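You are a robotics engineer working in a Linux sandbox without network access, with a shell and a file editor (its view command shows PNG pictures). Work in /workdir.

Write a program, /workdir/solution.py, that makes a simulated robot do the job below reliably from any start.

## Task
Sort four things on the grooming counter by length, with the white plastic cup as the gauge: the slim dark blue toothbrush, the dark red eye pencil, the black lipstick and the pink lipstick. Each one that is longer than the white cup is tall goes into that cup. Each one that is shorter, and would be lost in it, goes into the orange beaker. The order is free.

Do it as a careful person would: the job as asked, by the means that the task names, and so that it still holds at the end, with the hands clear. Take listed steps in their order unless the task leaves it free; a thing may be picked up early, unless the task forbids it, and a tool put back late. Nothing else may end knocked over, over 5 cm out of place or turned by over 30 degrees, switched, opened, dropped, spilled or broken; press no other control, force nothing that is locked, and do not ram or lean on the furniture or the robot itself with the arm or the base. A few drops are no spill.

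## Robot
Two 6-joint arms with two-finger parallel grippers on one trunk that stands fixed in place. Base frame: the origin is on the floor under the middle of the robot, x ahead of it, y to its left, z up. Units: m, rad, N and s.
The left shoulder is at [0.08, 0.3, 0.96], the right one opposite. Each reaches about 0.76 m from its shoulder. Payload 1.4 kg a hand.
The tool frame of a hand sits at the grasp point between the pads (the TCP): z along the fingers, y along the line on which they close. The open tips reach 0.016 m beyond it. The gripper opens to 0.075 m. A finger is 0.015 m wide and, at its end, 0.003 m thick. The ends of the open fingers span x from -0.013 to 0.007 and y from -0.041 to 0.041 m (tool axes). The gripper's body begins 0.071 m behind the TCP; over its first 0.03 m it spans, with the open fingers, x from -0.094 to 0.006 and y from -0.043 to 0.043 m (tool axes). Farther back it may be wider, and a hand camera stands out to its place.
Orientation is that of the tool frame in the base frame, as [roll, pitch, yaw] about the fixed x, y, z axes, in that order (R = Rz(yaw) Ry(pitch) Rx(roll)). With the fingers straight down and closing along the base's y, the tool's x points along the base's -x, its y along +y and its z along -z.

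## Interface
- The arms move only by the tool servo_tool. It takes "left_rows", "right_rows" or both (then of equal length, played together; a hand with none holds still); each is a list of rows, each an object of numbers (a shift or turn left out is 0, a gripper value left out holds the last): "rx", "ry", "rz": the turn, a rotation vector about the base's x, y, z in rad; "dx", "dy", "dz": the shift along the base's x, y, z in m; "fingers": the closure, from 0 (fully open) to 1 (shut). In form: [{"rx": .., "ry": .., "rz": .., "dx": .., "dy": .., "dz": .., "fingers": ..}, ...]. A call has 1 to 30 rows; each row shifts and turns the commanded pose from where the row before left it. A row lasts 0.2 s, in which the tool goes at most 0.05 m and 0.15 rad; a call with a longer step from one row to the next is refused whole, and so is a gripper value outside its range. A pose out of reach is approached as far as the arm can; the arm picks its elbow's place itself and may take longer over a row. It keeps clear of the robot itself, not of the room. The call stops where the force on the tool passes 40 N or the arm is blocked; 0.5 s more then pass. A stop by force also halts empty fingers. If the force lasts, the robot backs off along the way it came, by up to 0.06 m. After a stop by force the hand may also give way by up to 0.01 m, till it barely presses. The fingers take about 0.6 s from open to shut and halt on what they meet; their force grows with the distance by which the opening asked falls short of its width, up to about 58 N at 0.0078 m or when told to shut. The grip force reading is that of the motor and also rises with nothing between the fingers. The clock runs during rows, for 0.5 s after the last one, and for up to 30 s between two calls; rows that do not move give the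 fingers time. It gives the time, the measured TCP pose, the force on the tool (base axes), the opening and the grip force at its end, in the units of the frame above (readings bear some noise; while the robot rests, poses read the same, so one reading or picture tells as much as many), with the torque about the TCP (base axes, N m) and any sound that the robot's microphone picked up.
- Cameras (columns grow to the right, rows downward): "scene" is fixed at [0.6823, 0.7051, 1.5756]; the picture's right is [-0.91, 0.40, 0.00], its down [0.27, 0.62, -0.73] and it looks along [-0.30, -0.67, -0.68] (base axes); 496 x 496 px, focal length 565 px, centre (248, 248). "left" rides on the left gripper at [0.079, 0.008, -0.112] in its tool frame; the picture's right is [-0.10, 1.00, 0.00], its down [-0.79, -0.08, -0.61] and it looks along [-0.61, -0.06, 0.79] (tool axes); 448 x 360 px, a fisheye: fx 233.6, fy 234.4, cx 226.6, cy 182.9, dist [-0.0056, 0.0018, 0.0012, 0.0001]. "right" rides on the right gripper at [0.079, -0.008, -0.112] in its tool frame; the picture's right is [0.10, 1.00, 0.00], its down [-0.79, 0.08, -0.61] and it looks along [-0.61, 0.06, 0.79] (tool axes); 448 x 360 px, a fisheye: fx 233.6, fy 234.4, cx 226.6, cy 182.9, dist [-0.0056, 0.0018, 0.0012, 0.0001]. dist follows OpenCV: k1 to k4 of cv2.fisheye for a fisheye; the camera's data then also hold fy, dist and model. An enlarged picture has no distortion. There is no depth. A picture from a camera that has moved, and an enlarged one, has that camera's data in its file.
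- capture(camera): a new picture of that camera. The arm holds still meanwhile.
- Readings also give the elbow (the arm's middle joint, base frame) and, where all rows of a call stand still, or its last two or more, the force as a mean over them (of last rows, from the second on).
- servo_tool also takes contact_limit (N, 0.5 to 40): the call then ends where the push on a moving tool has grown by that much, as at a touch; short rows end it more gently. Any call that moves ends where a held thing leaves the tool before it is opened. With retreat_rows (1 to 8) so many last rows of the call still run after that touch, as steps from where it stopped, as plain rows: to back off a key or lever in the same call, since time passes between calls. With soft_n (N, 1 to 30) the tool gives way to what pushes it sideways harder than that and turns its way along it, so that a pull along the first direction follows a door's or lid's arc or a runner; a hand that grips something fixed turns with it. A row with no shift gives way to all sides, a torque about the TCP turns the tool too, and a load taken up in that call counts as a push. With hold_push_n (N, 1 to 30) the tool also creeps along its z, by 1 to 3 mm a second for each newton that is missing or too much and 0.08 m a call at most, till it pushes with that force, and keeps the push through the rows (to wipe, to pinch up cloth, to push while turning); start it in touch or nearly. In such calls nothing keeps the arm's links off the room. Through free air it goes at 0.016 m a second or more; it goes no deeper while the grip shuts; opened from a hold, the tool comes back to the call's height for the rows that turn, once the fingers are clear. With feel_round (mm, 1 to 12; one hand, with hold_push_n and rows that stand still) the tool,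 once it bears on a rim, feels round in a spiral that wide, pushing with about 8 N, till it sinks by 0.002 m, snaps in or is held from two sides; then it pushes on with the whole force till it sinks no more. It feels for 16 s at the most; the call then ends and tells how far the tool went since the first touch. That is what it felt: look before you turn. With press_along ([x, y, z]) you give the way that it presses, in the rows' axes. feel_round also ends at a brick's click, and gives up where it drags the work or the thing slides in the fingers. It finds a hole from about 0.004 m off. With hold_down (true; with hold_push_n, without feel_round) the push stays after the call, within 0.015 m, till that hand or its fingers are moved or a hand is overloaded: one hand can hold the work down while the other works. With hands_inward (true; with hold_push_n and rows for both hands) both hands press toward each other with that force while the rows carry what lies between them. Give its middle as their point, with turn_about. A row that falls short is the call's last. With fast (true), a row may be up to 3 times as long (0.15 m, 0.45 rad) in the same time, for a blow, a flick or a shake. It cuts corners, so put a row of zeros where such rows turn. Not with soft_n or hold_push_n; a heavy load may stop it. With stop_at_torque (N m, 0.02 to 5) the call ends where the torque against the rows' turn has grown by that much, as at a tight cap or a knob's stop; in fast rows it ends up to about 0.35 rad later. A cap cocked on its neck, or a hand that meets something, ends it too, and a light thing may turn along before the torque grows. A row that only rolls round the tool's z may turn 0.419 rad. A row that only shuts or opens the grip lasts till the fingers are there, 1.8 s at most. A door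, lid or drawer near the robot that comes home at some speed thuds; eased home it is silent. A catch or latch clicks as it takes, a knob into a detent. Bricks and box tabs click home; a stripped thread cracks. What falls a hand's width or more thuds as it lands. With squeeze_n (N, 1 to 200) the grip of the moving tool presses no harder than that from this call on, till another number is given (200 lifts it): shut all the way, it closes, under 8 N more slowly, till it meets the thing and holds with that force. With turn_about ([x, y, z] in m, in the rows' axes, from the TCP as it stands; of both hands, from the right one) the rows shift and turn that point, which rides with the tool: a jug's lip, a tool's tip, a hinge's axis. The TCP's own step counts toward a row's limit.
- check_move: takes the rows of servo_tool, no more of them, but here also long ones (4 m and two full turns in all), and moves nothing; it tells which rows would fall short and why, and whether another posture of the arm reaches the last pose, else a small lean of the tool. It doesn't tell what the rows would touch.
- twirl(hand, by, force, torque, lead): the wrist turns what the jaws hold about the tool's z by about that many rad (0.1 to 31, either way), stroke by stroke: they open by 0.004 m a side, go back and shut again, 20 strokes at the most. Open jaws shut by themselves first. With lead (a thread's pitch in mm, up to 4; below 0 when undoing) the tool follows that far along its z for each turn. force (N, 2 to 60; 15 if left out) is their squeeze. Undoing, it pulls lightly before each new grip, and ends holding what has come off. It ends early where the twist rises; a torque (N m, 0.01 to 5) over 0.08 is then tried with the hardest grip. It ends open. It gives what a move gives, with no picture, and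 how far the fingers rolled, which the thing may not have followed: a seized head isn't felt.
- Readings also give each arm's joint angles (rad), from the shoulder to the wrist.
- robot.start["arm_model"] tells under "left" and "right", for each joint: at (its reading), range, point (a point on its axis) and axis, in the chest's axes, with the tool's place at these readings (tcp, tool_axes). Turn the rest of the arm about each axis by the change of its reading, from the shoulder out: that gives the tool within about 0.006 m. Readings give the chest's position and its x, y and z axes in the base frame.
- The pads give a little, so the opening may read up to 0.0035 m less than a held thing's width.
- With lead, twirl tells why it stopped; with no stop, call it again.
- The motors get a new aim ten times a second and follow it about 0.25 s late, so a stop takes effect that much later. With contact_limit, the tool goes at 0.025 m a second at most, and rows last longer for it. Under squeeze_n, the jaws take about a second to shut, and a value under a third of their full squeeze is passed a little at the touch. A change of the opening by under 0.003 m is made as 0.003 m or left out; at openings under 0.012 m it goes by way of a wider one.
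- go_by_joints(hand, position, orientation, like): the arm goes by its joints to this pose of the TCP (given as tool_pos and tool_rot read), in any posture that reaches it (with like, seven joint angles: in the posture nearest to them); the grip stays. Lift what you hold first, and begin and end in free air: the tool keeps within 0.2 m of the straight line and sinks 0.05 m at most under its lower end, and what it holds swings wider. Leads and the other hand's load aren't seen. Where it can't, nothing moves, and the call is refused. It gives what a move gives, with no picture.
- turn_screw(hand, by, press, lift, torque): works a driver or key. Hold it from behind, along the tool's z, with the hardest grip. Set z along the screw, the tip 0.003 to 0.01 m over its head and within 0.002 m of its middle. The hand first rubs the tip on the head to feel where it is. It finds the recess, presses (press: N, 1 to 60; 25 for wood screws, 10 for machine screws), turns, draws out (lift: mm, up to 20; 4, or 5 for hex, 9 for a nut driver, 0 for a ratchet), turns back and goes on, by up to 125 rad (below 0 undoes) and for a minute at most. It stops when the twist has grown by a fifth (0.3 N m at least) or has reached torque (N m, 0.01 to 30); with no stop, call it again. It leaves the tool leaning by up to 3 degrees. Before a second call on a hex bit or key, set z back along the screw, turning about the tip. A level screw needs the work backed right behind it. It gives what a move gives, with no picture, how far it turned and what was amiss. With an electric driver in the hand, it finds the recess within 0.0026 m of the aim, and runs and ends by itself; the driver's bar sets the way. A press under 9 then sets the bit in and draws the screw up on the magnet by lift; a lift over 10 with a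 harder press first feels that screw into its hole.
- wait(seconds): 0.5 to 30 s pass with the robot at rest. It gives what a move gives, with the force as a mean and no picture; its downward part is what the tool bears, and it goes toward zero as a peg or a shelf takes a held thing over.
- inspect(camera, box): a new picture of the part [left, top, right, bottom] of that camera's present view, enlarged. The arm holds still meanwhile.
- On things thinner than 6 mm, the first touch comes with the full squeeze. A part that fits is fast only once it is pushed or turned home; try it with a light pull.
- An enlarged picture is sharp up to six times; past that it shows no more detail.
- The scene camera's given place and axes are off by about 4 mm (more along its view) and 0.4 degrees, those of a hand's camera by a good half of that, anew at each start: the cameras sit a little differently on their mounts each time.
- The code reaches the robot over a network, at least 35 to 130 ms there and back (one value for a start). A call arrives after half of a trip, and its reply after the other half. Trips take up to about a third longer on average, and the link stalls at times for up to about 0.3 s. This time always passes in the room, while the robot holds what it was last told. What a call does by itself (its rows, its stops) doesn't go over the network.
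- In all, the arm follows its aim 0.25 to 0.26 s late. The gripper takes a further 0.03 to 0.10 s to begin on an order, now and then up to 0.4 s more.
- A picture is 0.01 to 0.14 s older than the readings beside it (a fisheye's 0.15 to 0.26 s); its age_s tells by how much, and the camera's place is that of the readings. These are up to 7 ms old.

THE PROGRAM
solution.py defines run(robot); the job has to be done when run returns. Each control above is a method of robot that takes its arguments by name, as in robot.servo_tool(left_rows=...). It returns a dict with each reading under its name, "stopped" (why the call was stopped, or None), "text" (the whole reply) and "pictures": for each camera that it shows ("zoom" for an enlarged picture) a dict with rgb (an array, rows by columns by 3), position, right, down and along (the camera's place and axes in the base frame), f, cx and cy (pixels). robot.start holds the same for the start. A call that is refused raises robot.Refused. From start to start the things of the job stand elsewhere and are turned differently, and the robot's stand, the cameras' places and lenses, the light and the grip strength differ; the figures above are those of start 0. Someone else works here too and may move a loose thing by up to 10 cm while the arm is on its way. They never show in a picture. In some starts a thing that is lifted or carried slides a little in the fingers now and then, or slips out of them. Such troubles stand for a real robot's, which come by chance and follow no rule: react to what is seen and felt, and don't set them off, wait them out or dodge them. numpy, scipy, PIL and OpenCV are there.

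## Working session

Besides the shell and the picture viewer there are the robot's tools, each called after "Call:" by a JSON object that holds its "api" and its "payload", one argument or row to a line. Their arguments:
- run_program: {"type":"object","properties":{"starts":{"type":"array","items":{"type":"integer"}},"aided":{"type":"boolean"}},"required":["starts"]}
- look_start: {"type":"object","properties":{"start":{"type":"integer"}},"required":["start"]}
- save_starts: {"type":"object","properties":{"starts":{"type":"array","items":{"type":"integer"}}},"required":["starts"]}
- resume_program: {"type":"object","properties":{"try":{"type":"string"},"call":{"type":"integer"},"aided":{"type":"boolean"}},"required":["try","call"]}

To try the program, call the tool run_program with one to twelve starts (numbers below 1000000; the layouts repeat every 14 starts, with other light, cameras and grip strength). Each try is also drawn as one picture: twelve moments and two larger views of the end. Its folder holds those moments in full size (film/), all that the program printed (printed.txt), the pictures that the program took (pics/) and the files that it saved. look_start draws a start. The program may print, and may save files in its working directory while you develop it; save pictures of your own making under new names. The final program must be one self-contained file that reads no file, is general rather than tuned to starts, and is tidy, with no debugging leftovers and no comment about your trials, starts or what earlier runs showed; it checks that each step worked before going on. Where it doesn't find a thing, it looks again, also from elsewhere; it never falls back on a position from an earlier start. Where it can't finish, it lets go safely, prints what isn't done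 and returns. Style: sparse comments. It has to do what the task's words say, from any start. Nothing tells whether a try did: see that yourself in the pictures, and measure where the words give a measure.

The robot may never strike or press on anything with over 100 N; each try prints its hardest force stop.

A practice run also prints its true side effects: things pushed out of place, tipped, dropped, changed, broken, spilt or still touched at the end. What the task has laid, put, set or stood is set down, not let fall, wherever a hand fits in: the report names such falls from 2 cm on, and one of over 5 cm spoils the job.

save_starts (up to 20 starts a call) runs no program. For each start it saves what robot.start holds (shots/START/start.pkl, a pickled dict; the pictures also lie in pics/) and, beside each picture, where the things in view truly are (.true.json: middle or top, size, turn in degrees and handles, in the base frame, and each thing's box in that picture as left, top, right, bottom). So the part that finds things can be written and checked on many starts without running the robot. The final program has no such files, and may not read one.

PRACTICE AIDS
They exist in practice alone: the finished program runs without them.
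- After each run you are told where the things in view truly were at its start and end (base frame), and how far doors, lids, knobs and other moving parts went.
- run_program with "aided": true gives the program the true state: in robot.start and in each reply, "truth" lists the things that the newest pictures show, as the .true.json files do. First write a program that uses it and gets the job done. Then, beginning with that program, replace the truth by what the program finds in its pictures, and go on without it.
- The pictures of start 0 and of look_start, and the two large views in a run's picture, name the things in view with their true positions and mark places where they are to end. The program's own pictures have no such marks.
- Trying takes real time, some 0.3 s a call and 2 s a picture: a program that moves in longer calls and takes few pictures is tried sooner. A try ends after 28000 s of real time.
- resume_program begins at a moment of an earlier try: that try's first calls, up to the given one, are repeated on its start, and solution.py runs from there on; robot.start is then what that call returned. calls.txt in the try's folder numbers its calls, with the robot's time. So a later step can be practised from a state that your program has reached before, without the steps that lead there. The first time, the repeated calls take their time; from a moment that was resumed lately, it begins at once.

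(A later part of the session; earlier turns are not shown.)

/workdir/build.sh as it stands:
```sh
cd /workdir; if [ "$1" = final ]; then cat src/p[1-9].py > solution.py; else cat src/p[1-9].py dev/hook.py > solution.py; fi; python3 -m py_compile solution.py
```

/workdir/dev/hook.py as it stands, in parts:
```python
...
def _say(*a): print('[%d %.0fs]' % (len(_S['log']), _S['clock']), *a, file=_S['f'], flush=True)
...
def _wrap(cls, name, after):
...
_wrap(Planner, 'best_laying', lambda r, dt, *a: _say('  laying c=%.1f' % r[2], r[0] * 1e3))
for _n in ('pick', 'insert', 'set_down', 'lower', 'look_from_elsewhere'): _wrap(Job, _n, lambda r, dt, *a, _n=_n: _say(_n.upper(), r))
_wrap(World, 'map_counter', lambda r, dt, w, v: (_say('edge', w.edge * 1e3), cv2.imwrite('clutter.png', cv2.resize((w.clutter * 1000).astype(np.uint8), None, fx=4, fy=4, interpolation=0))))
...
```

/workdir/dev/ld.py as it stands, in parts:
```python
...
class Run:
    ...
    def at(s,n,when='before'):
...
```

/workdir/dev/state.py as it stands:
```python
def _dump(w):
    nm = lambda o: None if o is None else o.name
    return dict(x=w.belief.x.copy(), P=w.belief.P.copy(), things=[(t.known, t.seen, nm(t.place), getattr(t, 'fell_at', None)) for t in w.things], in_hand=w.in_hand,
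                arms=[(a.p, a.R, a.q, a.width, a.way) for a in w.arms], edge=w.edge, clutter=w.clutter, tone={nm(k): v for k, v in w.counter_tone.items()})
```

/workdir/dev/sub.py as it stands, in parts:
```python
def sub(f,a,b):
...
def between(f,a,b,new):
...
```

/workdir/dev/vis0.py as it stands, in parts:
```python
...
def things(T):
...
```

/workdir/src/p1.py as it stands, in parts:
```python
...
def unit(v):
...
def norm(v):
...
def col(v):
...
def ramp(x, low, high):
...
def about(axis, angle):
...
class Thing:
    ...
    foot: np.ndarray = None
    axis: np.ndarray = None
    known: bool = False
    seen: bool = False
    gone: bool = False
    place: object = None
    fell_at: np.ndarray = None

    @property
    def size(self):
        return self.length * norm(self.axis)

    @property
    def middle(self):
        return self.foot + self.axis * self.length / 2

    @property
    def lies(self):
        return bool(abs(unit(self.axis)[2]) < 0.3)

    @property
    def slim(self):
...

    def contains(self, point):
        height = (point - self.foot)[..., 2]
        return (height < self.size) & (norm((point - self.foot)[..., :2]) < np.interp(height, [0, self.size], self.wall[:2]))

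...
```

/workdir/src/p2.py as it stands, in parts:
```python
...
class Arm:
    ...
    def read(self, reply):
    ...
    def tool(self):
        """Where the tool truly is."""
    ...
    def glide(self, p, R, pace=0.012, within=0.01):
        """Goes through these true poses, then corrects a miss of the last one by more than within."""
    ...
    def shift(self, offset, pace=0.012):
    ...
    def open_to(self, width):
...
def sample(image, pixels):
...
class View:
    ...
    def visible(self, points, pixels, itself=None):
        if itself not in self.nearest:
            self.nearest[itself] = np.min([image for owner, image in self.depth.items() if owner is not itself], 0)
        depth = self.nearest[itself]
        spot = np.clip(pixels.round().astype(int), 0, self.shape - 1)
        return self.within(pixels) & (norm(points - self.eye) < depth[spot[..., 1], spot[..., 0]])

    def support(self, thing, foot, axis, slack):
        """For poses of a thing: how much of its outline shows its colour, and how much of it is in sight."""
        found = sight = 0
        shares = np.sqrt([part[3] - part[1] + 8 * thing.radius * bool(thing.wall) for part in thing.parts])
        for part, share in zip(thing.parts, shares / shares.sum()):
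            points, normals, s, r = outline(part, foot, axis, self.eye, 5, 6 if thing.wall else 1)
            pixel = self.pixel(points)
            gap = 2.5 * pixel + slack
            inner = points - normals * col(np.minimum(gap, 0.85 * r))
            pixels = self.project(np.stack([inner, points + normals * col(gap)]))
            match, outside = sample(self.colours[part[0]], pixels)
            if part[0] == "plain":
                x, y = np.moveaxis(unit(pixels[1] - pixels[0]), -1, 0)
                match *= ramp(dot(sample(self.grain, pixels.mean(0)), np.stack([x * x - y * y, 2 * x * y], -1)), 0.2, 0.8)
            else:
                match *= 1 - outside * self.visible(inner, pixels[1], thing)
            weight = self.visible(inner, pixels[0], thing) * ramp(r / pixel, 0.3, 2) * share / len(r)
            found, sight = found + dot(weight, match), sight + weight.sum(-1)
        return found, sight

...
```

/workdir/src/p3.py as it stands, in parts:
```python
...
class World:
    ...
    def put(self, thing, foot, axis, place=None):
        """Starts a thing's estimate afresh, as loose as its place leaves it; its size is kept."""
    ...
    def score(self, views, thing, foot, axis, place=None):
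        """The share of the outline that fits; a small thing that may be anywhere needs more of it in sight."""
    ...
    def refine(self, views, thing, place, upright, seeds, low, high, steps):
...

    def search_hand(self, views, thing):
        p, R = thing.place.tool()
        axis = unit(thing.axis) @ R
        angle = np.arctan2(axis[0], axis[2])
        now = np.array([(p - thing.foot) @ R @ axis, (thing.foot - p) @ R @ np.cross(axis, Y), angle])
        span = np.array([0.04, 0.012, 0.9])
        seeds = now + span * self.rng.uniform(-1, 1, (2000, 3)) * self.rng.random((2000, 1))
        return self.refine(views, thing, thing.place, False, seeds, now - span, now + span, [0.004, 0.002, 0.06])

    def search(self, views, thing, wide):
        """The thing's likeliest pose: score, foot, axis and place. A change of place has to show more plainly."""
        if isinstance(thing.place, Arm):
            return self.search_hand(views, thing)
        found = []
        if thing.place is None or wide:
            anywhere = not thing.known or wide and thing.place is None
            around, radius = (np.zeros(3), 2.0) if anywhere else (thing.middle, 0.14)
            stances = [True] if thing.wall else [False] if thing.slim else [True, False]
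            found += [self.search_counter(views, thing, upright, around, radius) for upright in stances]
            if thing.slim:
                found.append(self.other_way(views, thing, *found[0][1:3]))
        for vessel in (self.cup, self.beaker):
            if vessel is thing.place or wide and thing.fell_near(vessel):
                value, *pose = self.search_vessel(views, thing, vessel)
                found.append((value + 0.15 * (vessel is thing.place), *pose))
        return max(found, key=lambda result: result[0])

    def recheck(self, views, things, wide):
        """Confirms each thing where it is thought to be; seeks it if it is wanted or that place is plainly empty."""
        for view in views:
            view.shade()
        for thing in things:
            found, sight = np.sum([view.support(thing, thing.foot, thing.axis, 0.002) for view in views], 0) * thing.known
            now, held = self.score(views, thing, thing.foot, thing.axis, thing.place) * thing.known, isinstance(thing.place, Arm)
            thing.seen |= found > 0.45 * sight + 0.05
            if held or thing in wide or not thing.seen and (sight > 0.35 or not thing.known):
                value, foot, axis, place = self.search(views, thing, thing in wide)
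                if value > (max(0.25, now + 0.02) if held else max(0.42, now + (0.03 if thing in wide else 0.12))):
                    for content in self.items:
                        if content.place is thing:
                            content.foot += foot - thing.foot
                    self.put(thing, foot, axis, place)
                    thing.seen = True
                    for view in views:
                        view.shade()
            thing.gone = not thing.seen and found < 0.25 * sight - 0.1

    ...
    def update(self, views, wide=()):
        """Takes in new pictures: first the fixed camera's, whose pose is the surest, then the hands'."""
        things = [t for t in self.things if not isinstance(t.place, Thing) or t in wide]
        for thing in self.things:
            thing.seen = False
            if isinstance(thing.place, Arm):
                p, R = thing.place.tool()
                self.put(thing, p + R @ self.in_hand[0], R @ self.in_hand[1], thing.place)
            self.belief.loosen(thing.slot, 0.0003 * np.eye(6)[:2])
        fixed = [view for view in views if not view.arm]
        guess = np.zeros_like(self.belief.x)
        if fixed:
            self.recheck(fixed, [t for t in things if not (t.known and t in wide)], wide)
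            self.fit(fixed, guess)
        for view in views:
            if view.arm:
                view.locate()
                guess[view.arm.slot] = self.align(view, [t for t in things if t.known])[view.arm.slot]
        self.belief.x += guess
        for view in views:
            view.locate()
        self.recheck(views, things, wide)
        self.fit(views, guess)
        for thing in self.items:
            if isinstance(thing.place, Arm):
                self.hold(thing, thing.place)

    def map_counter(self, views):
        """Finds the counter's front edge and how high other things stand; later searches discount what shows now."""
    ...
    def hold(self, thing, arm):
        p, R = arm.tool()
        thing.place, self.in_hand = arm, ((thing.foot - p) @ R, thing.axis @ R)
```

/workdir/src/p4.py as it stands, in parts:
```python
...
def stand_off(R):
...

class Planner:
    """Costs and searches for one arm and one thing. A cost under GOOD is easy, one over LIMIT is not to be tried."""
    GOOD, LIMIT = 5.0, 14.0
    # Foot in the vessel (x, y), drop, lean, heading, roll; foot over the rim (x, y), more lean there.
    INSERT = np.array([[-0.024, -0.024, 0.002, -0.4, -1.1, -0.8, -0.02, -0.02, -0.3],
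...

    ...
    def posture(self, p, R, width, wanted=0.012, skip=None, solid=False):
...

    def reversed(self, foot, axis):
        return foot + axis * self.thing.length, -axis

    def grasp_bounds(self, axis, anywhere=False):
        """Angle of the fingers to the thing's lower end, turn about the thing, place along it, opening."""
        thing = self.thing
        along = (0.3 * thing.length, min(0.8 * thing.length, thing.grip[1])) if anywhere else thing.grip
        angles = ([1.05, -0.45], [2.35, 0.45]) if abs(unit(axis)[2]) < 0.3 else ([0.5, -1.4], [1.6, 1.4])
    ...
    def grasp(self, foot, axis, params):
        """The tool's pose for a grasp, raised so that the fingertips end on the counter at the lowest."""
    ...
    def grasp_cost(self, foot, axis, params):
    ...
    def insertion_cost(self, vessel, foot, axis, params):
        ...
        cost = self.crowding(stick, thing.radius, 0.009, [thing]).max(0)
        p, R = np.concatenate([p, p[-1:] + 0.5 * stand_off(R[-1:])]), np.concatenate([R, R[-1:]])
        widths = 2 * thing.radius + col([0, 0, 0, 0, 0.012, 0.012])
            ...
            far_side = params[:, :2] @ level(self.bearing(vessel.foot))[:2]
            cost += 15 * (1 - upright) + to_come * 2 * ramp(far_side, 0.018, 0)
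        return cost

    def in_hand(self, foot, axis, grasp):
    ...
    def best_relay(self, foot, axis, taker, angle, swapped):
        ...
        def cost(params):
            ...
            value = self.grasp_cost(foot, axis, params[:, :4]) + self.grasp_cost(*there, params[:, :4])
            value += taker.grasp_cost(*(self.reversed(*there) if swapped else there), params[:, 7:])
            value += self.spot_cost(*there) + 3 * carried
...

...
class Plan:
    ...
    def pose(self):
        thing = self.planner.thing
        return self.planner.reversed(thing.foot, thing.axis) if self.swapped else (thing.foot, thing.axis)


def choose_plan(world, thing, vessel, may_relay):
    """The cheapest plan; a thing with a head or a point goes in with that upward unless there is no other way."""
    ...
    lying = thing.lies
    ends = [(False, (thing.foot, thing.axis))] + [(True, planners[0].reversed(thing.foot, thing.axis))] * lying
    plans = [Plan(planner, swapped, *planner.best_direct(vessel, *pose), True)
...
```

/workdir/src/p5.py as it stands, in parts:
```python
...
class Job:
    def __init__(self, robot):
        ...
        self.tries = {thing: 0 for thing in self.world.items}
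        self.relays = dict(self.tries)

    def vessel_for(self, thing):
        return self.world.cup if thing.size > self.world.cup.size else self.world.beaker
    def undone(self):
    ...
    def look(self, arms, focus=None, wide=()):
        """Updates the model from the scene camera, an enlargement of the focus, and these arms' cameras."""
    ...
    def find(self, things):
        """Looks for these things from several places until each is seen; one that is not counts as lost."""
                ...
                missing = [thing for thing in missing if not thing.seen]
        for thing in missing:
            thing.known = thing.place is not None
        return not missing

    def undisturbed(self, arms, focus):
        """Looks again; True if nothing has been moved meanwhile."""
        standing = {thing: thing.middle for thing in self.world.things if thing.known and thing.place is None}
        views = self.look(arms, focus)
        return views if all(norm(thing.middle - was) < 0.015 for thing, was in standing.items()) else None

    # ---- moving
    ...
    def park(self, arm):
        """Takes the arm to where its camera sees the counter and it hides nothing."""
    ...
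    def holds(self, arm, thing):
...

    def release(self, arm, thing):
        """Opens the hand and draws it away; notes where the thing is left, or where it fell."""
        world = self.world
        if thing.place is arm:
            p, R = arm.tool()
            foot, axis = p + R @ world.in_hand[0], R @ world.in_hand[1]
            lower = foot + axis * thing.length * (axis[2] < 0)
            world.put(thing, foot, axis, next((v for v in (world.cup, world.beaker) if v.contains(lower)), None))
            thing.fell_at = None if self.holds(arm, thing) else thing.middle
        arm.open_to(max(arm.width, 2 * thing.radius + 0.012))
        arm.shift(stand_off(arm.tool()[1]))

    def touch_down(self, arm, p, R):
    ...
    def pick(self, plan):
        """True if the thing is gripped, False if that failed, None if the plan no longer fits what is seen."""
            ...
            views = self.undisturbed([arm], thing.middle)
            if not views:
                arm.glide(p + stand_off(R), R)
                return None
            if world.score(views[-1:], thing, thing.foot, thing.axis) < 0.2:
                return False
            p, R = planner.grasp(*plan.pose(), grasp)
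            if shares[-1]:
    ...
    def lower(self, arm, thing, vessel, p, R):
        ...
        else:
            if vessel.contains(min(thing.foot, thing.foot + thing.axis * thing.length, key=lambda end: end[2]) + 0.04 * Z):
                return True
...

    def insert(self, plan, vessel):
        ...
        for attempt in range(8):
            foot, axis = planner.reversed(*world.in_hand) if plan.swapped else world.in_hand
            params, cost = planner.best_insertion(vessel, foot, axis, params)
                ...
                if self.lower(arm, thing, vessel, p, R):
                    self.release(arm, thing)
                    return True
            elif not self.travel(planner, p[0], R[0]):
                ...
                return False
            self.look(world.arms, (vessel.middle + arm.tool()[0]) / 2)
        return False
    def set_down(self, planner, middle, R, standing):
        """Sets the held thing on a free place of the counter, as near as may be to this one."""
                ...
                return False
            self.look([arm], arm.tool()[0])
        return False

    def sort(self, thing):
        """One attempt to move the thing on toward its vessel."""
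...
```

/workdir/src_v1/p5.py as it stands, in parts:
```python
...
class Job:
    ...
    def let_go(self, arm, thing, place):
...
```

View /tmp/a.jpg

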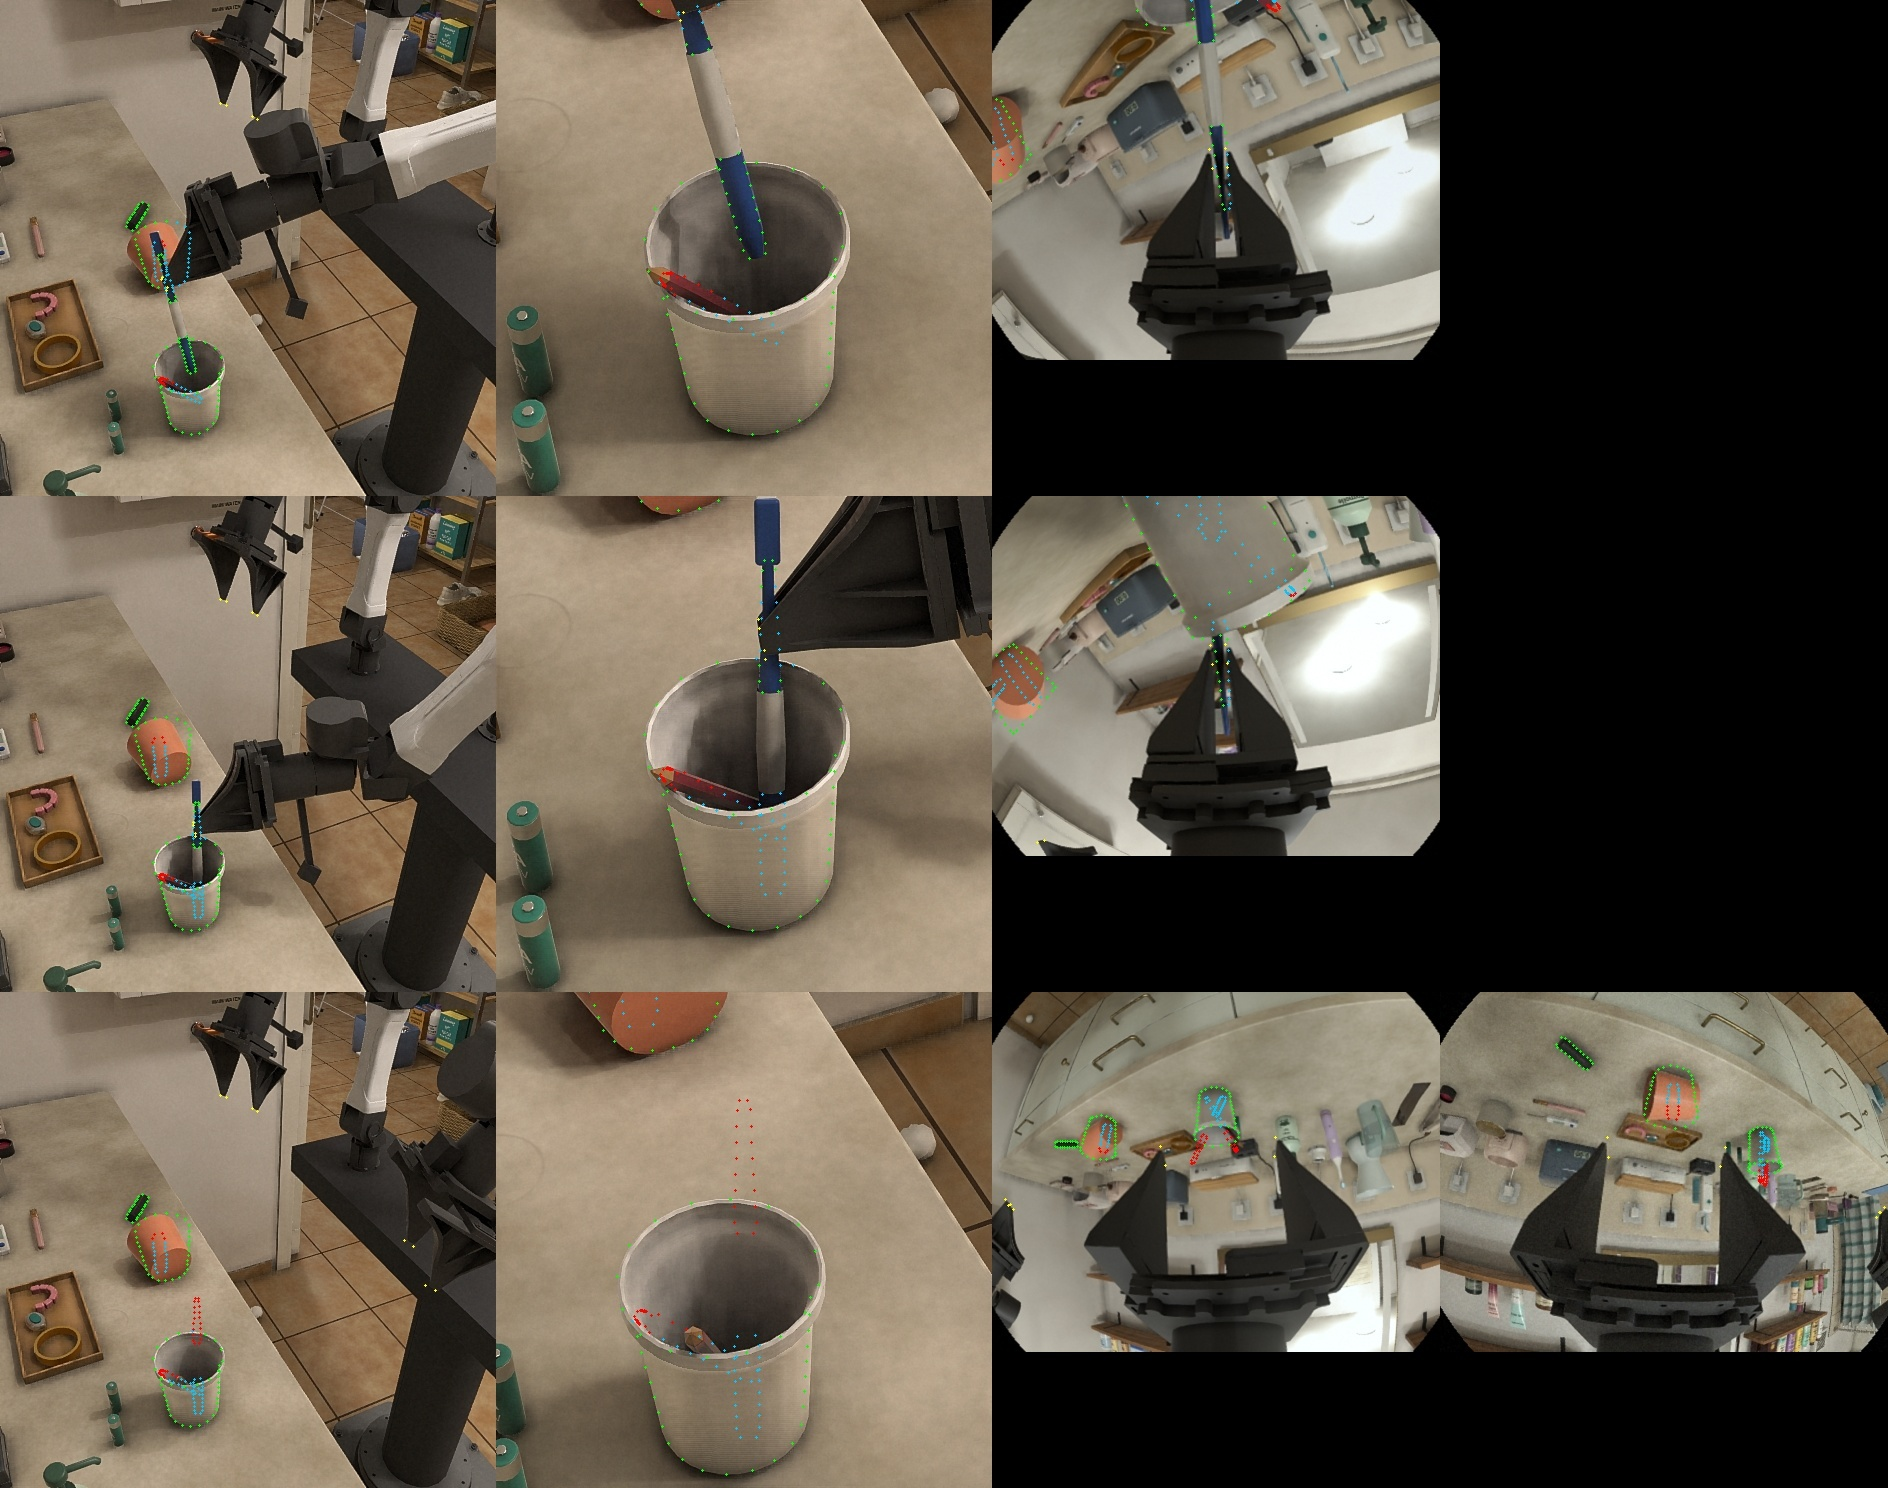

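```bash
cd /workdir; cp -r src src_v2; cat dev/sub.py; ls dev; ls runs/007_start1 | grep pkl; cat > /tmp/e1.py <<'EOF'
exec(open('/workdir/dev/sub.py').read())
sub('p1','''    def contains(self, point):''','''    @property
    def dark(self):
        return self.parts[0][0] == "black"

    def contains(self, point):''')
sub('p2','''        if itself not in self.nearest:
            self.nearest[itself] = np.min([image for owner, image in self.depth.items() if owner is not itself], 0)
''','''        """Whether nothing hides these points; a black thing does not show in front of the black robot either."""
        if itself not in self.nearest:
            dark = itself is not None and itself.dark
            self.nearest[itself] = np.min([image * (image > 8) if dark and isinstance(owner, Arm) else image
                                           for owner, image in self.depth.items() if owner is not itself], 0)
''')
sub('p2','''            else:
                match *= 1 - outside * self.visible(inner, pixels[1], thing)
            weight = self.visible(inner, pixels[0], thing) * ramp(r / pixel, 0.3, 2) * share / len(r)
''','''            else:
                match *= 1 - outside * clear[1]
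            weight = (clear.all(0) if thing.dark else clear[0]) * ramp(r / pixel, 0.3, 2) * share / len(r)
''')
sub('p2','''            match, outside = sample(self.colours[part[0]], pixels)
''','''            match, outside = sample(self.colours[part[0]], pixels)
            clear = self.visible(inner, pixels, thing)
''')
sub('p3','''        span = np.array([0.04, 0.012, 0.9])
        seeds = now + span * self.rng.uniform(-1, 1, (2000, 3)) * self.rng.random((2000, 1))
        return self.refine(views, thing, thing.place, False, seeds, now - span, now + span, [0.004, 0.002, 0.06])
''','''        span, sliding = np.array([0.018, 0.01, 0.7]), 0.013 * unit(thing.axis)[2] * X
        low, high = sliding - span, sliding + span
        seeds = now + self.rng.uniform(low, high, (2000, 3)) * self.rng.random((2000, 1))
        return self.refine(views, thing, thing.place, False, seeds, now + low, now + high, [0.004, 0.002, 0.06])
''')
sub('p3','''    def search_hand(self, views, thing):
''','''    def search_hand(self, views, thing):
        """A held thing may have swung between the pads or slid down, but hardly up."""
''')
sub('p3','''                    self.put(thing, foot, axis, place)
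                    thing.seen = True
''','''                    if thing.lies and not thing.slim and axis @ thing.axis < -0.5:
                        foot, axis = thing.reversed(foot, axis)
                    self.put(thing, foot, axis, place)
                    thing.seen = True
''')
sub('p3','''            if held or thing in wide or not thing.seen''','''            if thing in wide or not thing.seen''')
sub('p3','''        things = [t for t in self.things if not isinstance(t.place, Thing) or t in wide]
        for thing in self.things:
            thing.seen = False
            if isinstance(thing.place, Arm):
                p, R = thing.place.tool()
                self.put(thing, p + R @ self.in_hand[0], R @ self.in_hand[1], thing.place)
''','''        things = [t for t in self.things if t.place is None or t in wide]
        for thing in self.things:
            thing.seen = False
            if isinstance(thing.place, Arm):
                self.put(thing, *self.carried(thing.place), thing.place)
''')
sub('p3','''            if isinstance(thing.place, Arm):
                self.hold(thing, thing.place)
''','''            if isinstance(thing.place, Arm) and thing.seen:
                self.hold(thing, thing.place)
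''')
sub('p3','''        thing.place, self.in_hand = arm, ((thing.foot - p) @ R, thing.axis @ R)
''','''        thing.place, self.in_hand = arm, ((thing.foot - p) @ R, thing.axis @ R)

    def carried(self, arm):
        p, R = arm.tool()
        return p + R @ self.in_hand[0], R @ self.in_hand[1]
''')
sub('p1','''    def contains(self, point):''','''    def reversed(self, foot, axis):
        return foot + axis * self.length, -axis

    def lower_end(self, foot, axis):
        return foot + axis * self.length * (axis[2] < 0)

    def contains(self, point):''')
sub('p4','''    def reversed(self, foot, axis):
        return foot + axis * self.thing.length, -axis

''','')
sub('p4','self.reversed(*there)','thing.reversed(*there)')
sub('p4','self.planner.reversed(thing.foot','thing.reversed(thing.foot')
sub('p4','planners[0].reversed(','thing.reversed(')
sub('p5','planner.reversed(','thing.reversed(')
sub('p4','''class Planner:''','''def way_back(R):
    """Straight back along the fingers, but never downward."""
    return 0.045 * np.maximum(-R[..., 2], [-1, -1, 0.15])


class Planner:''')
sub('p4','p[-1:] + 0.5 * stand_off(R[-1:])','p[-1:] + 0.6 * way_back(R[-1:])')
sub('p4','''            cost += 15 * (1 - upright) + to_come * 2 * ramp(far_side, 0.018, 0)
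        return cost
''','''            return cost + 15 * (1 - upright) + to_come * 2 * ramp(far_side, 0.018, 0)
        return cost + 1.5 * ramp(params[:, 3], 0.1, -0.4)

    def widest(self):
        """The opening for letting go in a vessel: as wide as there is room."""
        p, R = self.arm.tool()
        widths = 2 * self.thing.radius + np.linspace(0.01, 0.04, 11)
        return widths[np.argmin(self.posture(p + 0 * col(widths), R, widths, 0.012) - 25 * widths)]
''')
sub('p5','''    def release(self, arm, thing):
        """Opens the hand and draws it away; notes where the thing is left, or where it fell."""
        world = self.world
        if thing.place is arm:
            p, R = arm.tool()
            foot, axis = p + R @ world.in_hand[0], R @ world.in_hand[1]
            lower = foot + axis * thing.length * (axis[2] < 0)
            world.put(thing, foot, axis, next((v for v in (world.cup, world.beaker) if v.contains(lower)), None))
            thing.fell_at = None if self.holds(arm, thing) else thing.middle
        arm.open_to(max(arm.width, 2 * thing.radius + 0.012))
        arm.shift(stand_off(arm.tool()[1]))
''','''    def release(self, planner):
        """Opens the hand and draws it away; notes where the thing is left, or where it fell."""
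        world, arm, thing = self.world, planner.arm, planner.thing
        if thing.place is arm:
            pose = world.carried(arm)
            world.put(thing, *pose, next((v for v in (world.cup, world.beaker) if v.contains(thing.lower_end(*pose))), None))
            thing.fell_at = None if self.holds(arm, thing) else thing.middle
        arm.open_to(max(arm.width, planner.widest() if thing.place else 2 * thing.radius + 0.012))
        p, R = arm.tool()
        arm.glide(p + col([0.5, 1, 1, 1]) * way_back(R) + col([0, 0, 0.4, 0.8]) * stand_off(R), R, 0.01, np.inf)
''')
sub('p5','''                    self.release(arm, thing)
                    return True''','''                    self.release(planner)
                    return True''')
sub('p5','''                self.release(arm, thing)
                return True''','''                self.release(planner)
                return True''')
sub('p5','''                self.release(arm, thing)
        self.park''','''                self.release(planner)
        self.park''')
sub('p5','''            if vessel.contains(min(thing.foot, thing.foot + thing.axis * thing.length, key=lambda end: end[2]) + 0.04 * Z):''',
'''            if vessel.contains(thing.lower_end(*self.world.carried(arm)) + 0.04 * Z):''')
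sub('p5','''            self.look(world.arms, (vessel.middle + arm.tool()[0]) / 2)''','''            self.look(world.arms, (vessel.middle + arm.tool()[0]) / 2, [thing])''')
sub('p5','''            self.look([arm], arm.tool()[0])''','''            self.look([arm], arm.tool()[0], [thing])''')
sub('p5','''        standing = {thing: thing.middle for thing in self.world.things if thing.known and thing.place is None}
        views = self.look(arms, focus)
        return views if all(norm(thing.middle - was) < 0.015 for thing, was in standing.items()) else None
''','''        before = {thing: thing.ends for thing in self.world.things if thing.known and thing.place is None}
        views = self.look(arms, focus)
        return views if all(norm(thing.ends - ends).max() < 0.018 for thing, ends in before.items()) else None
''')
sub('p1','''    @property
    def lies(self):''','''    @property
    def ends(self):
        return self.foot + self.axis * col([0, self.length])

    @property
    def lies(self):''')
sub('p5','''            if not views:
                arm.glide(p + stand_off(R), R)
                return None
            if world.score(views[-1:], thing, thing.foot, thing.axis) < 0.2:
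                return False
''','''            if not views or planner.grasp_cost(*plan.pose(), grasp[None])[0] > Planner.LIMIT:
                arm.glide(p + stand_off(R), R)
                return None
            found, sight = views[-1].support(thing, thing.foot, thing.axis, 0.002)
            if found < 0.3 * sight - 0.05 or thing.gone:
                return False
''')
EOF
python /tmp/e1.py; grep -n "wide" src/p3.py
```

```text
def sub(f,a,b):
    f='/workdir/src/'+f+'.py' if '/' not in f else f
    s=open(f).read();assert s.count(a)==1,(f,a,s.count(a));open(f,'w').write(s.replace(a,b))
def between(f,a,b,new):
    f='/workdir/src/'+f+'.py' if '/' not in f else f
    s=open(f).read();assert s.count(a)==1,(f,a,s.count(a));i=s.index(a);j=s.index(b,i+1) if b else len(s);open(f,'w').write(s[:i]+new+s[j:])
arm0.py
base.py
base0.py
errs.pkl
hook.py
kin.py
kin0.py
lag.py
lag2.py
ld.py
m0.png
m1.png
m2.png
m3.png
m4.png
plot.py
pt.py
rep.py
replay.py
stack.py
state.py
sub.py
t.py
t10.py
t11.py
t12.py
t13.py
t14.py
t2.py
t3.py
t4.py
t5.py
t6.py
t7.py
t8.py
t9.py
truth.py
v.png
vis0.py
vt.py
log.pkl
states.pkl
130:    def search(self, views, thing, wide):
135:        if thing.place is None or wide:
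136:            anywhere = not thing.known or wide and thing.place is None
143:            if vessel is thing.place or wide and thing.fell_near(vessel):
148:    def recheck(self, views, things, wide):
156:            if thing in wide or not thing.seen and (sight > 0.35 or not thing.known):
157:                value, foot, axis, place = self.search(views, thing, thing in wide)
158:                if value > (max(0.25, now + 0.02) if held else max(0.42, now + (0.03 if thing in wide else 0.12))):
205:    def update(self, views, wide=()):
207:        things = [t for t in self.things if t.place is None or t in wide]
216:            self.recheck(fixed, [t for t in things if not (t.known and t in wide)], wide)
225:        self.recheck(views, things, wide)
```

```bash
cd /workdir; cat > dev/ih.py <<'EOF'
exec(open('/workdir/dev/ld.py').read())
def ih(w):
    f,a=w.in_hand;u=unit(a);return '%.0f/%.0f'%(np.degrees(np.arctan2(-u[0],-u[2])),-f@u*1e3)
for name in sys.argv[1:]:
    r=Run(name);w=r.w;cur=None;out=[]
    for n in range(2,len(r.S)+1):
        d=r.S[n-1]['before'];h=[i for i,t in enumerate(d['things']) if t[2] in('left','right')]
        if not h: cur=None;continue
        views=r.at(n);t=w.things[h[0]]
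        if cur is None: cur=w.in_hand;out.append('\n  '+t.name[:3]+' '+ih(w)+':');k=0
        w.in_hand=cur;k+=1
        low=t.lower_end(*w.carried(t.place))
        if k>4 or any(v.contains(low-.012*Z) for v in (w.cup,w.beaker)): continue
        w.update(views,[t]);cur=w.in_hand
        old=r.S[n-1]['after']['in_hand'];new=ih(w);sc=w.score(views,t,t.foot,t.axis,t.place);w.in_hand=old
        out.append(' [%d] %s%s %.2f (%s)'%(n,new,'' if t.seen else '?',sc,ih(w)))
    print(name,''.join(out),flush=True)
EOF
export OMP_NUM_THREADS=1 OPENBLAS_NUM_THREADS=1; (python dev/ih.py 008_start{1,5,7,9} > /tmp/o1 2>&1 &  python dev/ih.py 008_start{12,8,13} 007_start{8,10,7} > /tmp/o2 2>&1; wait); cat /tmp/o1 /tmp/o2
```

```text
008_start1 
  pin 55/63: [4] 54/64 0.90 (54/64)
  bla 50/59: [10] 49/58 0.51 (62/36)
  eye -115/27: [33] -114/31 0.76 (-114/26)
  eye 120/106: [37] 120/110 0.75 (120/108)
  too -74/99: [43] -72/102 0.85 (-72/102)
  too 82/124: [47] 85/120 0.45 (85/121) [48] 84/121 0.54 (84/121)
008_start5 
  pin 50/60: [4] 51/59 0.90 (50/59)
  bla 59/60: [10] 57/59 0.66 (61/58) [11] 57/56 0.63 (70/52) [12] 56/58 0.74 (64/57)
  bla -62/49: [23] -63/54 0.45 (-61/49)
  eye 111/104: [31] 108/106 0.76 (109/106)
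  too -70/117: [37] -70/117 0.75 (-70/118)
  too 73/128: [41] 74/130 0.78 (74/130)
  bla -118/7: [48] -118/7 0.88 (-117/7)
008_start7 
  pin 51/62: [4] 52/62 0.93 (53/62)
  bla 40/60: [10] 40/58 0.87 (40/58) [13] 40/58 0.84 (61/-25)
  bla 39/48:
  bla 56/61: [28] 56/59 0.76 (59/59) [31] 54/60 0.75 (61/59)
  eye -45/72: [48] -45/67 0.85 (-46/71)
  eye 78/105: [52] 79/104 0.85 (79/105)
  too 93/116: [58] 93/115 0.56 (93/115)
008_start9 
  pin 48/57: [4] 48/56 0.92 (49/57)
  bla 39/64: [10] 39/61 0.81 (39/61) [13] 39/63 0.69 (58/33)
  eye 106/97: [34] 105/97 0.54 (106/130) [35] 106/99 0.64 (107/100) [36] 106/98 0.62 (106/99)
  too 63/129: [46] 64/132 0.59 (64/132) [49] 64/131 0.67 (64/132)
  too 69/135: [65] 68/137 0.66 (72/134) [68] 68/139 0.66 (75/134)
  too 69/121: [85] 62/128 0.64 (62/129) [86] 62/129 0.76 (62/129)
008_start12 
  pin 51/60: [4] 51/59 0.92 (51/59)
  bla 32/57: [10] 33/54 0.89 (33/54) [13] 33/54 0.84 (58/-27)
  bla -65/51: [18] -63/51 0.77 (-63/51)
  bla -120/14: [24] -121/13 0.68 (-120/13) [27] -120/13 0.75 (-36/28)
  eye 108/97: [33] 109/97 0.80 (109/97)
  too -77/102: [39] -74/101 0.84 (-73/101)
  too 81/127: [43] 81/125 0.79 (81/125)
  bla -120/12: [53] -120/11 0.84 (-120/11) [56] -120/12 0.80 (-121/11)
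  bla -125/15: [76] -125/15 0.88 (-125/15) [78] -126/11 0.79 (-124/12) [79] -126/14 0.88 (-125/16)
008_start8 
  pin 43/56: [4] 44/54 0.90 (44/54)
  bla 56/54: [10] 57/56 0.87 (57/56)
  eye 116/104: [16] 116/106 0.82 (116/107)
  too -75/121: [22] -73/126 0.77 (-75/127)
  too 78/122: [26] 71/126 0.73 (71/126)
008_start13 
  pin 50/60: [4] 51/60 0.92 (51/60)
  bla 43/59: [10] 44/57 0.86 (43/58)
  eye 59/106: [16] 59/106 0.73 (59/106)
  too 69/125: [22] 67/125 0.67 (67/125)
007_start8 
  pin 47/58: [3] 45/58 0.90 (45/58) [4] 45/60 0.93 (45/60)
  bla 62/62: [7] 59/60 0.91 (59/60) [8] 62/60 0.81 (63/60)
  eye 112/111: [13] 112/112 0.82 (112/111) [14] 112/112 0.75 (112/112)
  too -68/105: [17] -68/105 0.84 (-68/105) [18] -69/118 0.80 (-69/120)
  too -72/125: [21] -57/133 0.53 (-59/141) [22] -58/135 0.62 (-44/147)
  too 69/124: [25] 68/124 0.75 (66/126) [26] 68/125 0.68 (68/125)
007_start10 
  pin 46/57: [3] 48/56 0.89 (60/55) [4] 48/57 0.91 (57/56)
  bla 52/61: [7] 52/58 0.87 (53/58) [8] 54/58 0.68 (69/57)
  eye 68/113: [11] 69/112 0.88 (68/113) [12] 68/117 0.76 (71/120) [13] 68/118 0.76 (72/119) [14] 68/118 0.79 (68/118)
  too -69/116: [17] -65/119 0.82 (-65/118) [18] -68/115 0.72 (-68/115)
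  too 73/127: [21] 73/125 0.83 (74/125) [22] 71/126 0.29 (69/127)
007_start7 
  pin 37/59: [3] 38/58 0.90 (49/58) [4] 37/60 0.92 (40/60)
  bla 41/58: [7] 41/56 0.89 (53/55) [8] 43/56 0.84 (50/55)
  too 102/124: [13] 101/125 0.75 (101/125) [14] 100/125 0.61 (99/125)
```

```bash
cd /workdir/runs; sed -n '/look34/,/look70/p' 008_start9/trace.txt | grep -v "glide" | grep -v "^\[[0-9 s]*\] look[0-9]* [0-9.]*s $" | sed 's/bla[?!]*@[^;]*;//' | cut -c1-200 | head -75
```

```text
[198 362s] look34 2.4s  eye<rig>@[ 629   68 1000] el63 az25 x1.03 sc0.55 inhand a=106 s=130 y=0.5 w=7.0
[198 362s]   insertion c=1.4 drop=2 lean=24 foot=[-15.5  -8.1]
[204 370s] look35 2.2s  eye<rig>@[ 641   74 1060] el67 az26 x1.03 sc0.62 inhand a=107 s=100 y=0.2 w=7.0
[204 370s]   insertion c=2.1 drop=5 lean=27 foot=[-17.8  -9.5]
[210 377s] look36 2.3s  eye<rig>@[ 641   67 1034] el64 az22 x1.03 sc0.60 inhand a=106 s=99 y=0.1 w=7.0
[210 377s]   insertion c=2.1 drop=5 lean=28 foot=[-18. -10.]
[215 385s] look37 1.2s  eye<rig>@[634  64 999] el65 az21 x1.03 sc0.58 inhand a=102 s=102 y=-0.4 w=7.0
[220 393s] look38 1.1s  eye<rig>@[627  65 922] el55 az25 x1.03 sc0.43 inhand a=110 s=97 y=0.5 w=7.0
[220 393s] LOWER True
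[222 398s] INSERT True
[229 407s] look39 3.0s  eye?@[627  65 922] el55 az25 x1.03 sc0.18
[235 421s] look40 1.8s  eye?@[627  65 922] el55 az25 x1.03 sc0.16
[238 433s] LOOK_FROM_ELSEWHERE None
[242 440s] look41 2.3s  eye?@[627  65 922] el55 az25 x1.03 sc0.10
[243 448s] LOOK_FROM_ELSEWHERE None
[248 457s] look42 1.7s  eye?@[627  65 922] el55 az25 x1.03 sc0.34
[250 468s] LOOK_FROM_ELSEWHERE None
[254 475s] look43 1.0s  eye?@[627  65 922] el55 az25 x1.03 sc0.32
[255 484s] LOOK_FROM_ELSEWHERE None
[255 484s] PLAN 1.3s toothbrush left D c=3.3 a=63 spin=-2 s=125 drop=2 lean=-13
[260 495s] look44 2.0s  eye ? sc0.36
[265 501s] look45 1.5s  eye ? sc0.26
[268 510s]   shut w=9.7 f=27.1 [480.4 140.6 866.4]
[268 510s] PICK True
[268 510s]   insertion c=2.2 drop=2 lean=-17 foot=[  7.7 -16.6]
[275 526s] look46 4.2s  eye ? sc0.16; too<lef>@[ 611   84 1053] el69 az102 x1.04 sc0.61 inhand a=64 s=132 y=0.6 w=9.7
[275 526s]   insertion c=2.0 drop=2 lean=-18 foot=[  9.1 -17.4]
[279 535s] look47 2.9s  eye ? sc0.20; too<lef>@[ 603   83 1020] el64 az118 x1.04 sc0.68 inhand a=62 s=133 y=0.9 w=9.7
[283 542s] look48 2.8s  eye ? sc0.00; too<lef>@[597  75 925] el67 az58 x1.05 sc0.73 inhand a=86 s=144 y=0.1 w=9.7
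[284 550s] LOWER False
[288 550s] look49 4.0s  eye ? sc0.03; too<lef>@[ 601   84 1053] el66 az114 x1.05 sc0.66 inhand a=64 s=132 y=0.8 w=9.7
[288 550s]   insertion c=2.0 drop=2 lean=-17 foot=[  5.9 -18.5]
[292 558s] look50 2.4s  eye ? sc0.06; too<lef>@[ 609   87 1021] el63 az112 x1.05 sc0.62 inhand a=63 s=133 y=0.7 w=9.7
[296 564s] look51 2.9s  eye ? sc0.01; too<lef>@[596  73 913] el65 az55 x1.05 sc0.79 inhand a=85 s=159 y=0.7 w=9.7
[297 572s] LOWER False
[301 572s] look52 4.1s  eye ? sc0.03; too<lef>@[ 606   87 1051] el64 az108 x1.05 sc0.64 inhand a=64 s=133 y=0.9 w=9.7
[301 572s]   insertion c=2.0 drop=2 lean=-16 foot=[  5.9 -19.2]
[305 580s] look53 2.8s  eye ? sc0.09; too<lef>@[ 607   88 1022] el64 az107 x1.05 sc0.65 inhand a=65 s=133 y=1.1 w=9.7
[309 587s] look54 2.7s  eye ? sc0.02; too<lef>@[593  73 910] el65 az52 x1.05 sc0.76 inhand a=87 s=164 y=0.5 w=9.7
[310 595s] LOWER False
[314 595s] look55 3.0s  eye ? sc0.02; too<lef>@[ 605   88 1053] el64 az108 x1.05 sc0.65 inhand a=65 s=133 y=1.0 w=9.7
[314 595s]   insertion c=2.0 drop=2 lean=-13 foot=[  5.6 -19.2]
[318 602s] look56 1.9s  eye ? sc0.07; too<lef>@[ 595   82 1004] el61 az39 x1.06 sc0.49 inhand a=97 s=140 y=-0.3 w=9.7
[322 608s] look57 2.2s  eye ? sc0.01; too<lef>@[598  74 914] el62 az38 x1.06 sc0.25 inhand a=93 s=157 y=-0.7 w=9.7
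[323 615s] LOWER False
[327 615s] look58 4.2s  eye ? sc0.01; too<lef>@[573  70 998] el55 az34 x1.06 sc0.58 inhand a=103 s=182 y=4.4 w=9.7
[327 615s]   insertion c=2.2 drop=2 lean=-1 foot=[  0.5 -18.5]
[332 624s] look59 3.5s  eye ? sc0.02; too<lef>@[ 586  104 1080] el49 az15 x1.08 sc0.43 inhand a=140 s=150 y=-0.3 w=9.7
[332 624s]   insertion c=160.0 drop=7 lean=15 foot=[ -1.6 -16. ]
[332 624s]   insertion c=7.6 drop=13 lean=25 foot=[-10.5  22.5]
[337 632s] look60 4.1s  eye ? sc0.02; too<lef>@[ 622   83 1088] el14 az-32 x1.09 sc0.52 inhand a=-174 s=138 y=1.3 w=9.7
[337 632s]   insertion c=405.6 drop=20 lean=34 foot=[-11.4  23. ]
[337 632s]   insertion c=251.4 drop=45 lean=46 foot=[-20.5 -24. ]
[337 632s] INSERT False
[337 632s]   laying c=11.4 [521.7 172.8 885.5]
[343 653s] look61 3.0s  eye ? sc0.03; too<lef>@[500 146 960] el-38 az55 x1.10 sc0.42 inhand a=-170 s=143 y=2.6 w=9.7
[343 653s]   laying c=11.5 [517.1 181.8 880.6]
[347 666s] SET_DOWN True
[354 678s] look62 3.7s  eye ? sc0.09; too@[536 206 855] el-0 az-134 x1.09 sc0.63
[354 678s] PLAN 1.0s toothbrush left D c=2.9 a=69 spin=-1 s=125 drop=2 lean=-4
[359 694s] look63 2.4s  eye ? sc0.01
[364 702s] look64 2.6s  eye ? sc0.03
[368 714s]   shut w=9.0 f=31.4 [514.2 178.4 865.4]
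[368 714s] PICK True
[368 714s]   insertion c=2.2 drop=2 lean=-4 foot=[ 10.9 -16.4]
[375 731s] look65 4.4s  eye ? sc0.01; too<lef>@[ 581   98 1056] el64 az123 x1.07 sc0.67 inhand a=72 s=134 y=-0.5 w=9.0
[375 731s]   insertion c=2.1 drop=2 lean=-6 foot=[  7.9 -18.2]
[379 741s] look66 2.8s  eye ? sc0.01; too<lef>@[ 595   95 1022] el64 az109 x1.07 sc0.66 inhand a=73 s=135 y=0.1 w=9.0
[383 748s] look67 2.7s  eye ? sc0.00; too<lef>@[603  80 927] el66 az62 x1.08 sc0.68 inhand a=89 s=148 y=-1.8 w=9.0
[384 756s] LOWER False
[388 756s] look68 4.1s  eye ? sc0.01; too<lef>@[ 591  102 1057] el64 az108 x1.08 sc0.62 inhand a=75 s=134 y=-0.4 w=9.0
[388 756s]   insertion c=2.0 drop=2 lean=-5 foot=[  5.1 -18.9]
[392 764s] look69 2.8s  eye ? sc0.04; too<lef>@[ 595   98 1021] el63 az109 x1.08 sc0.67 inhand a=74 s=138 y=-0.2 w=9.0
[396 771s] look70 2.8s  eye ? sc0.01; too<lef>@[602  76 924] el65 az63 x1.08 sc0.73 inhand a=91 s=157 y=-0.8 w=9.0
```

```bash
cd /workdir; cat > /tmp/e2.py <<'EOF'
exec(open('/workdir/dev/sub.py').read())
between('p5','    def release(self, planner):','        arm.open_to(max','''    def release(self, planner, vessel=None):
        """Opens the hand and draws it away; notes where the thing is left, or where it fell."""
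        world, arm, thing = self.world, planner.arm, planner.thing
        if thing.place is arm:
            world.put(thing, *world.carried(arm), vessel)
            thing.fell_at = None if self.holds(arm, thing) else thing.middle
''')
sub('p5','planner.widest() if thing.place else','planner.widest() if vessel else')
sub('p5','''                    self.release(planner)
                    return True''','''                    self.release(planner, vessel)
                    return True''')
sub('p5','''        self.relays = dict(self.tries)
''','''        self.relays = dict(self.tries)
        self.unseen, self.taken_from = set(), None
''')
sub('p5','''        for thing in missing:
            thing.known = thing.place is not None
        return not missing
''','''        for thing in missing:
            thing.known = thing.place is not None
        self.unseen = self.unseen - set(things) | set(missing)
''')
between('p5','    def sort(self, thing):',None,'''    def let_go(self, planner):
        """Puts a thing that is still held back where it came from, and frees the hand."""
        arm, thing = planner.arm, planner.thing
        if not (thing.place is arm and self.holds(arm, thing) and self.set_down(planner, *self.taken_from)):
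            self.release(planner)

    def sort(self, thing):
        """One attempt to move the thing on toward its vessel."""
        world, vessel = self.world, self.vessel_for(thing)
        plan = choose_plan(world, thing, vessel, self.relays[thing] < 3)
        if plan.cost > Planner.LIMIT:
            self.tries[thing] += 2
            return
        planner, arm = plan.planner, plan.planner.arm
        self.park(planner.other)
        R = planner.grasp(*plan.pose(), plan.params[:4])[1]
        self.taken_from = thing.middle, R, not thing.lies
        held = self.pick(plan)
        if held is None:
            return
        if plan.direct:
            done = held and self.insert(plan, vessel)
        else:
            done = held and self.set_down(planner, plan.params[4:6] @ [X, Y], about(Z, plan.params[6]) @ R, False)
            self.relays[thing] += done
        if not done:
            self.tries[thing] += 1
            self.let_go(planner)
        self.park(arm)
        self.look(world.arms, thing.middle, [thing])
        self.find([thing, vessel])

    def work(self):
        world = self.world
        for arm in world.arms:
            arm.shift(0.08 * Z - 0.02 * X, 0.025)
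            self.park(arm)
        world.map_counter(self.look(world.arms, wide=world.things))
        self.find(world.things)
        for _ in range(30):
            ready = [t for t in self.undone() if t.known and self.vessel_for(t).known and self.tries[t] < 6]
            if not ready:
                break
            self.sort(min(ready, key=lambda thing: (self.tries[thing] // 3, round(thing.length, 2))))

    def finish(self):
        for thing in self.world.items:
            if isinstance(thing.place, Arm):
                self.let_go(Planner(self.world, thing.place, thing))
        for arm in self.world.arms:
            self.park(arm)
        for thing in self.world.items:
            if thing in self.undone():
                print(f"Not done: the {thing.name} is not in the {self.vessel_for(thing).name}.")
            elif thing in self.unseen:
                print(f"Not confirmed: the {thing.name} was let go in the {thing.place.name} but does not show there.")


def run(robot):
    job = Job(robot)
    try:
        job.work()
    except (robot.Refused, ValueError) as error:
        print(f"Stopped early: {error}")
    job.finish()
''')
sub('/workdir/dev/hook.py',"for _n in ('pick',","_wrap(Planner, 'widest', lambda r, dt, *a: _say('  widest %.0f' % (r * 1e3)))\nfor _n in ('pick',")
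EOF
python /tmp/e2.py; sh build.sh; cat dev/replay.py | head -40; python -c "
import numpy as np; print(issubclass(np.linalg.LinAlgError, ValueError))"
```

```text
import sys,pickle,os
RUN=os.path.abspath(sys.argv[1]);last=int(sys.argv[2])
src=open(RUN+'/solution.py').read().split('# DEV HOOK')[0]
exec(open('dev/state.py').read());exec(src)
start,log=pickle.load(open(RUN+'/log.pkl','rb'))
class Stop(Exception): pass
class Rob:
    start=start;i=0
    class Refused(Exception): pass
    def __getattr__(s,name):
        def f(**k):
            if Rob.i>=len(log) or log[Rob.i][0]!=name: print('mismatch',Rob.i);raise Stop
            Rob.i+=1;return log[Rob.i-1][2]
        return f
S=[];old=Job.look
def look(self,arms,focus=None,wide=()):
    if len(S)>=last: raise Stop
    b=_dump(self.world);i=Rob.i;r=old(self,arms,focus,wide)
    S.append(dict(before=b,after=_dump(self.world),calls=(i,Rob.i),wide=[t.name for t in wide]));return r
Job.look=look
try: Job(Rob()).work()
except Stop: pass
pickle.dump(S,open(RUN+'/states.pkl','wb'));print(RUN,len(S))
True
```

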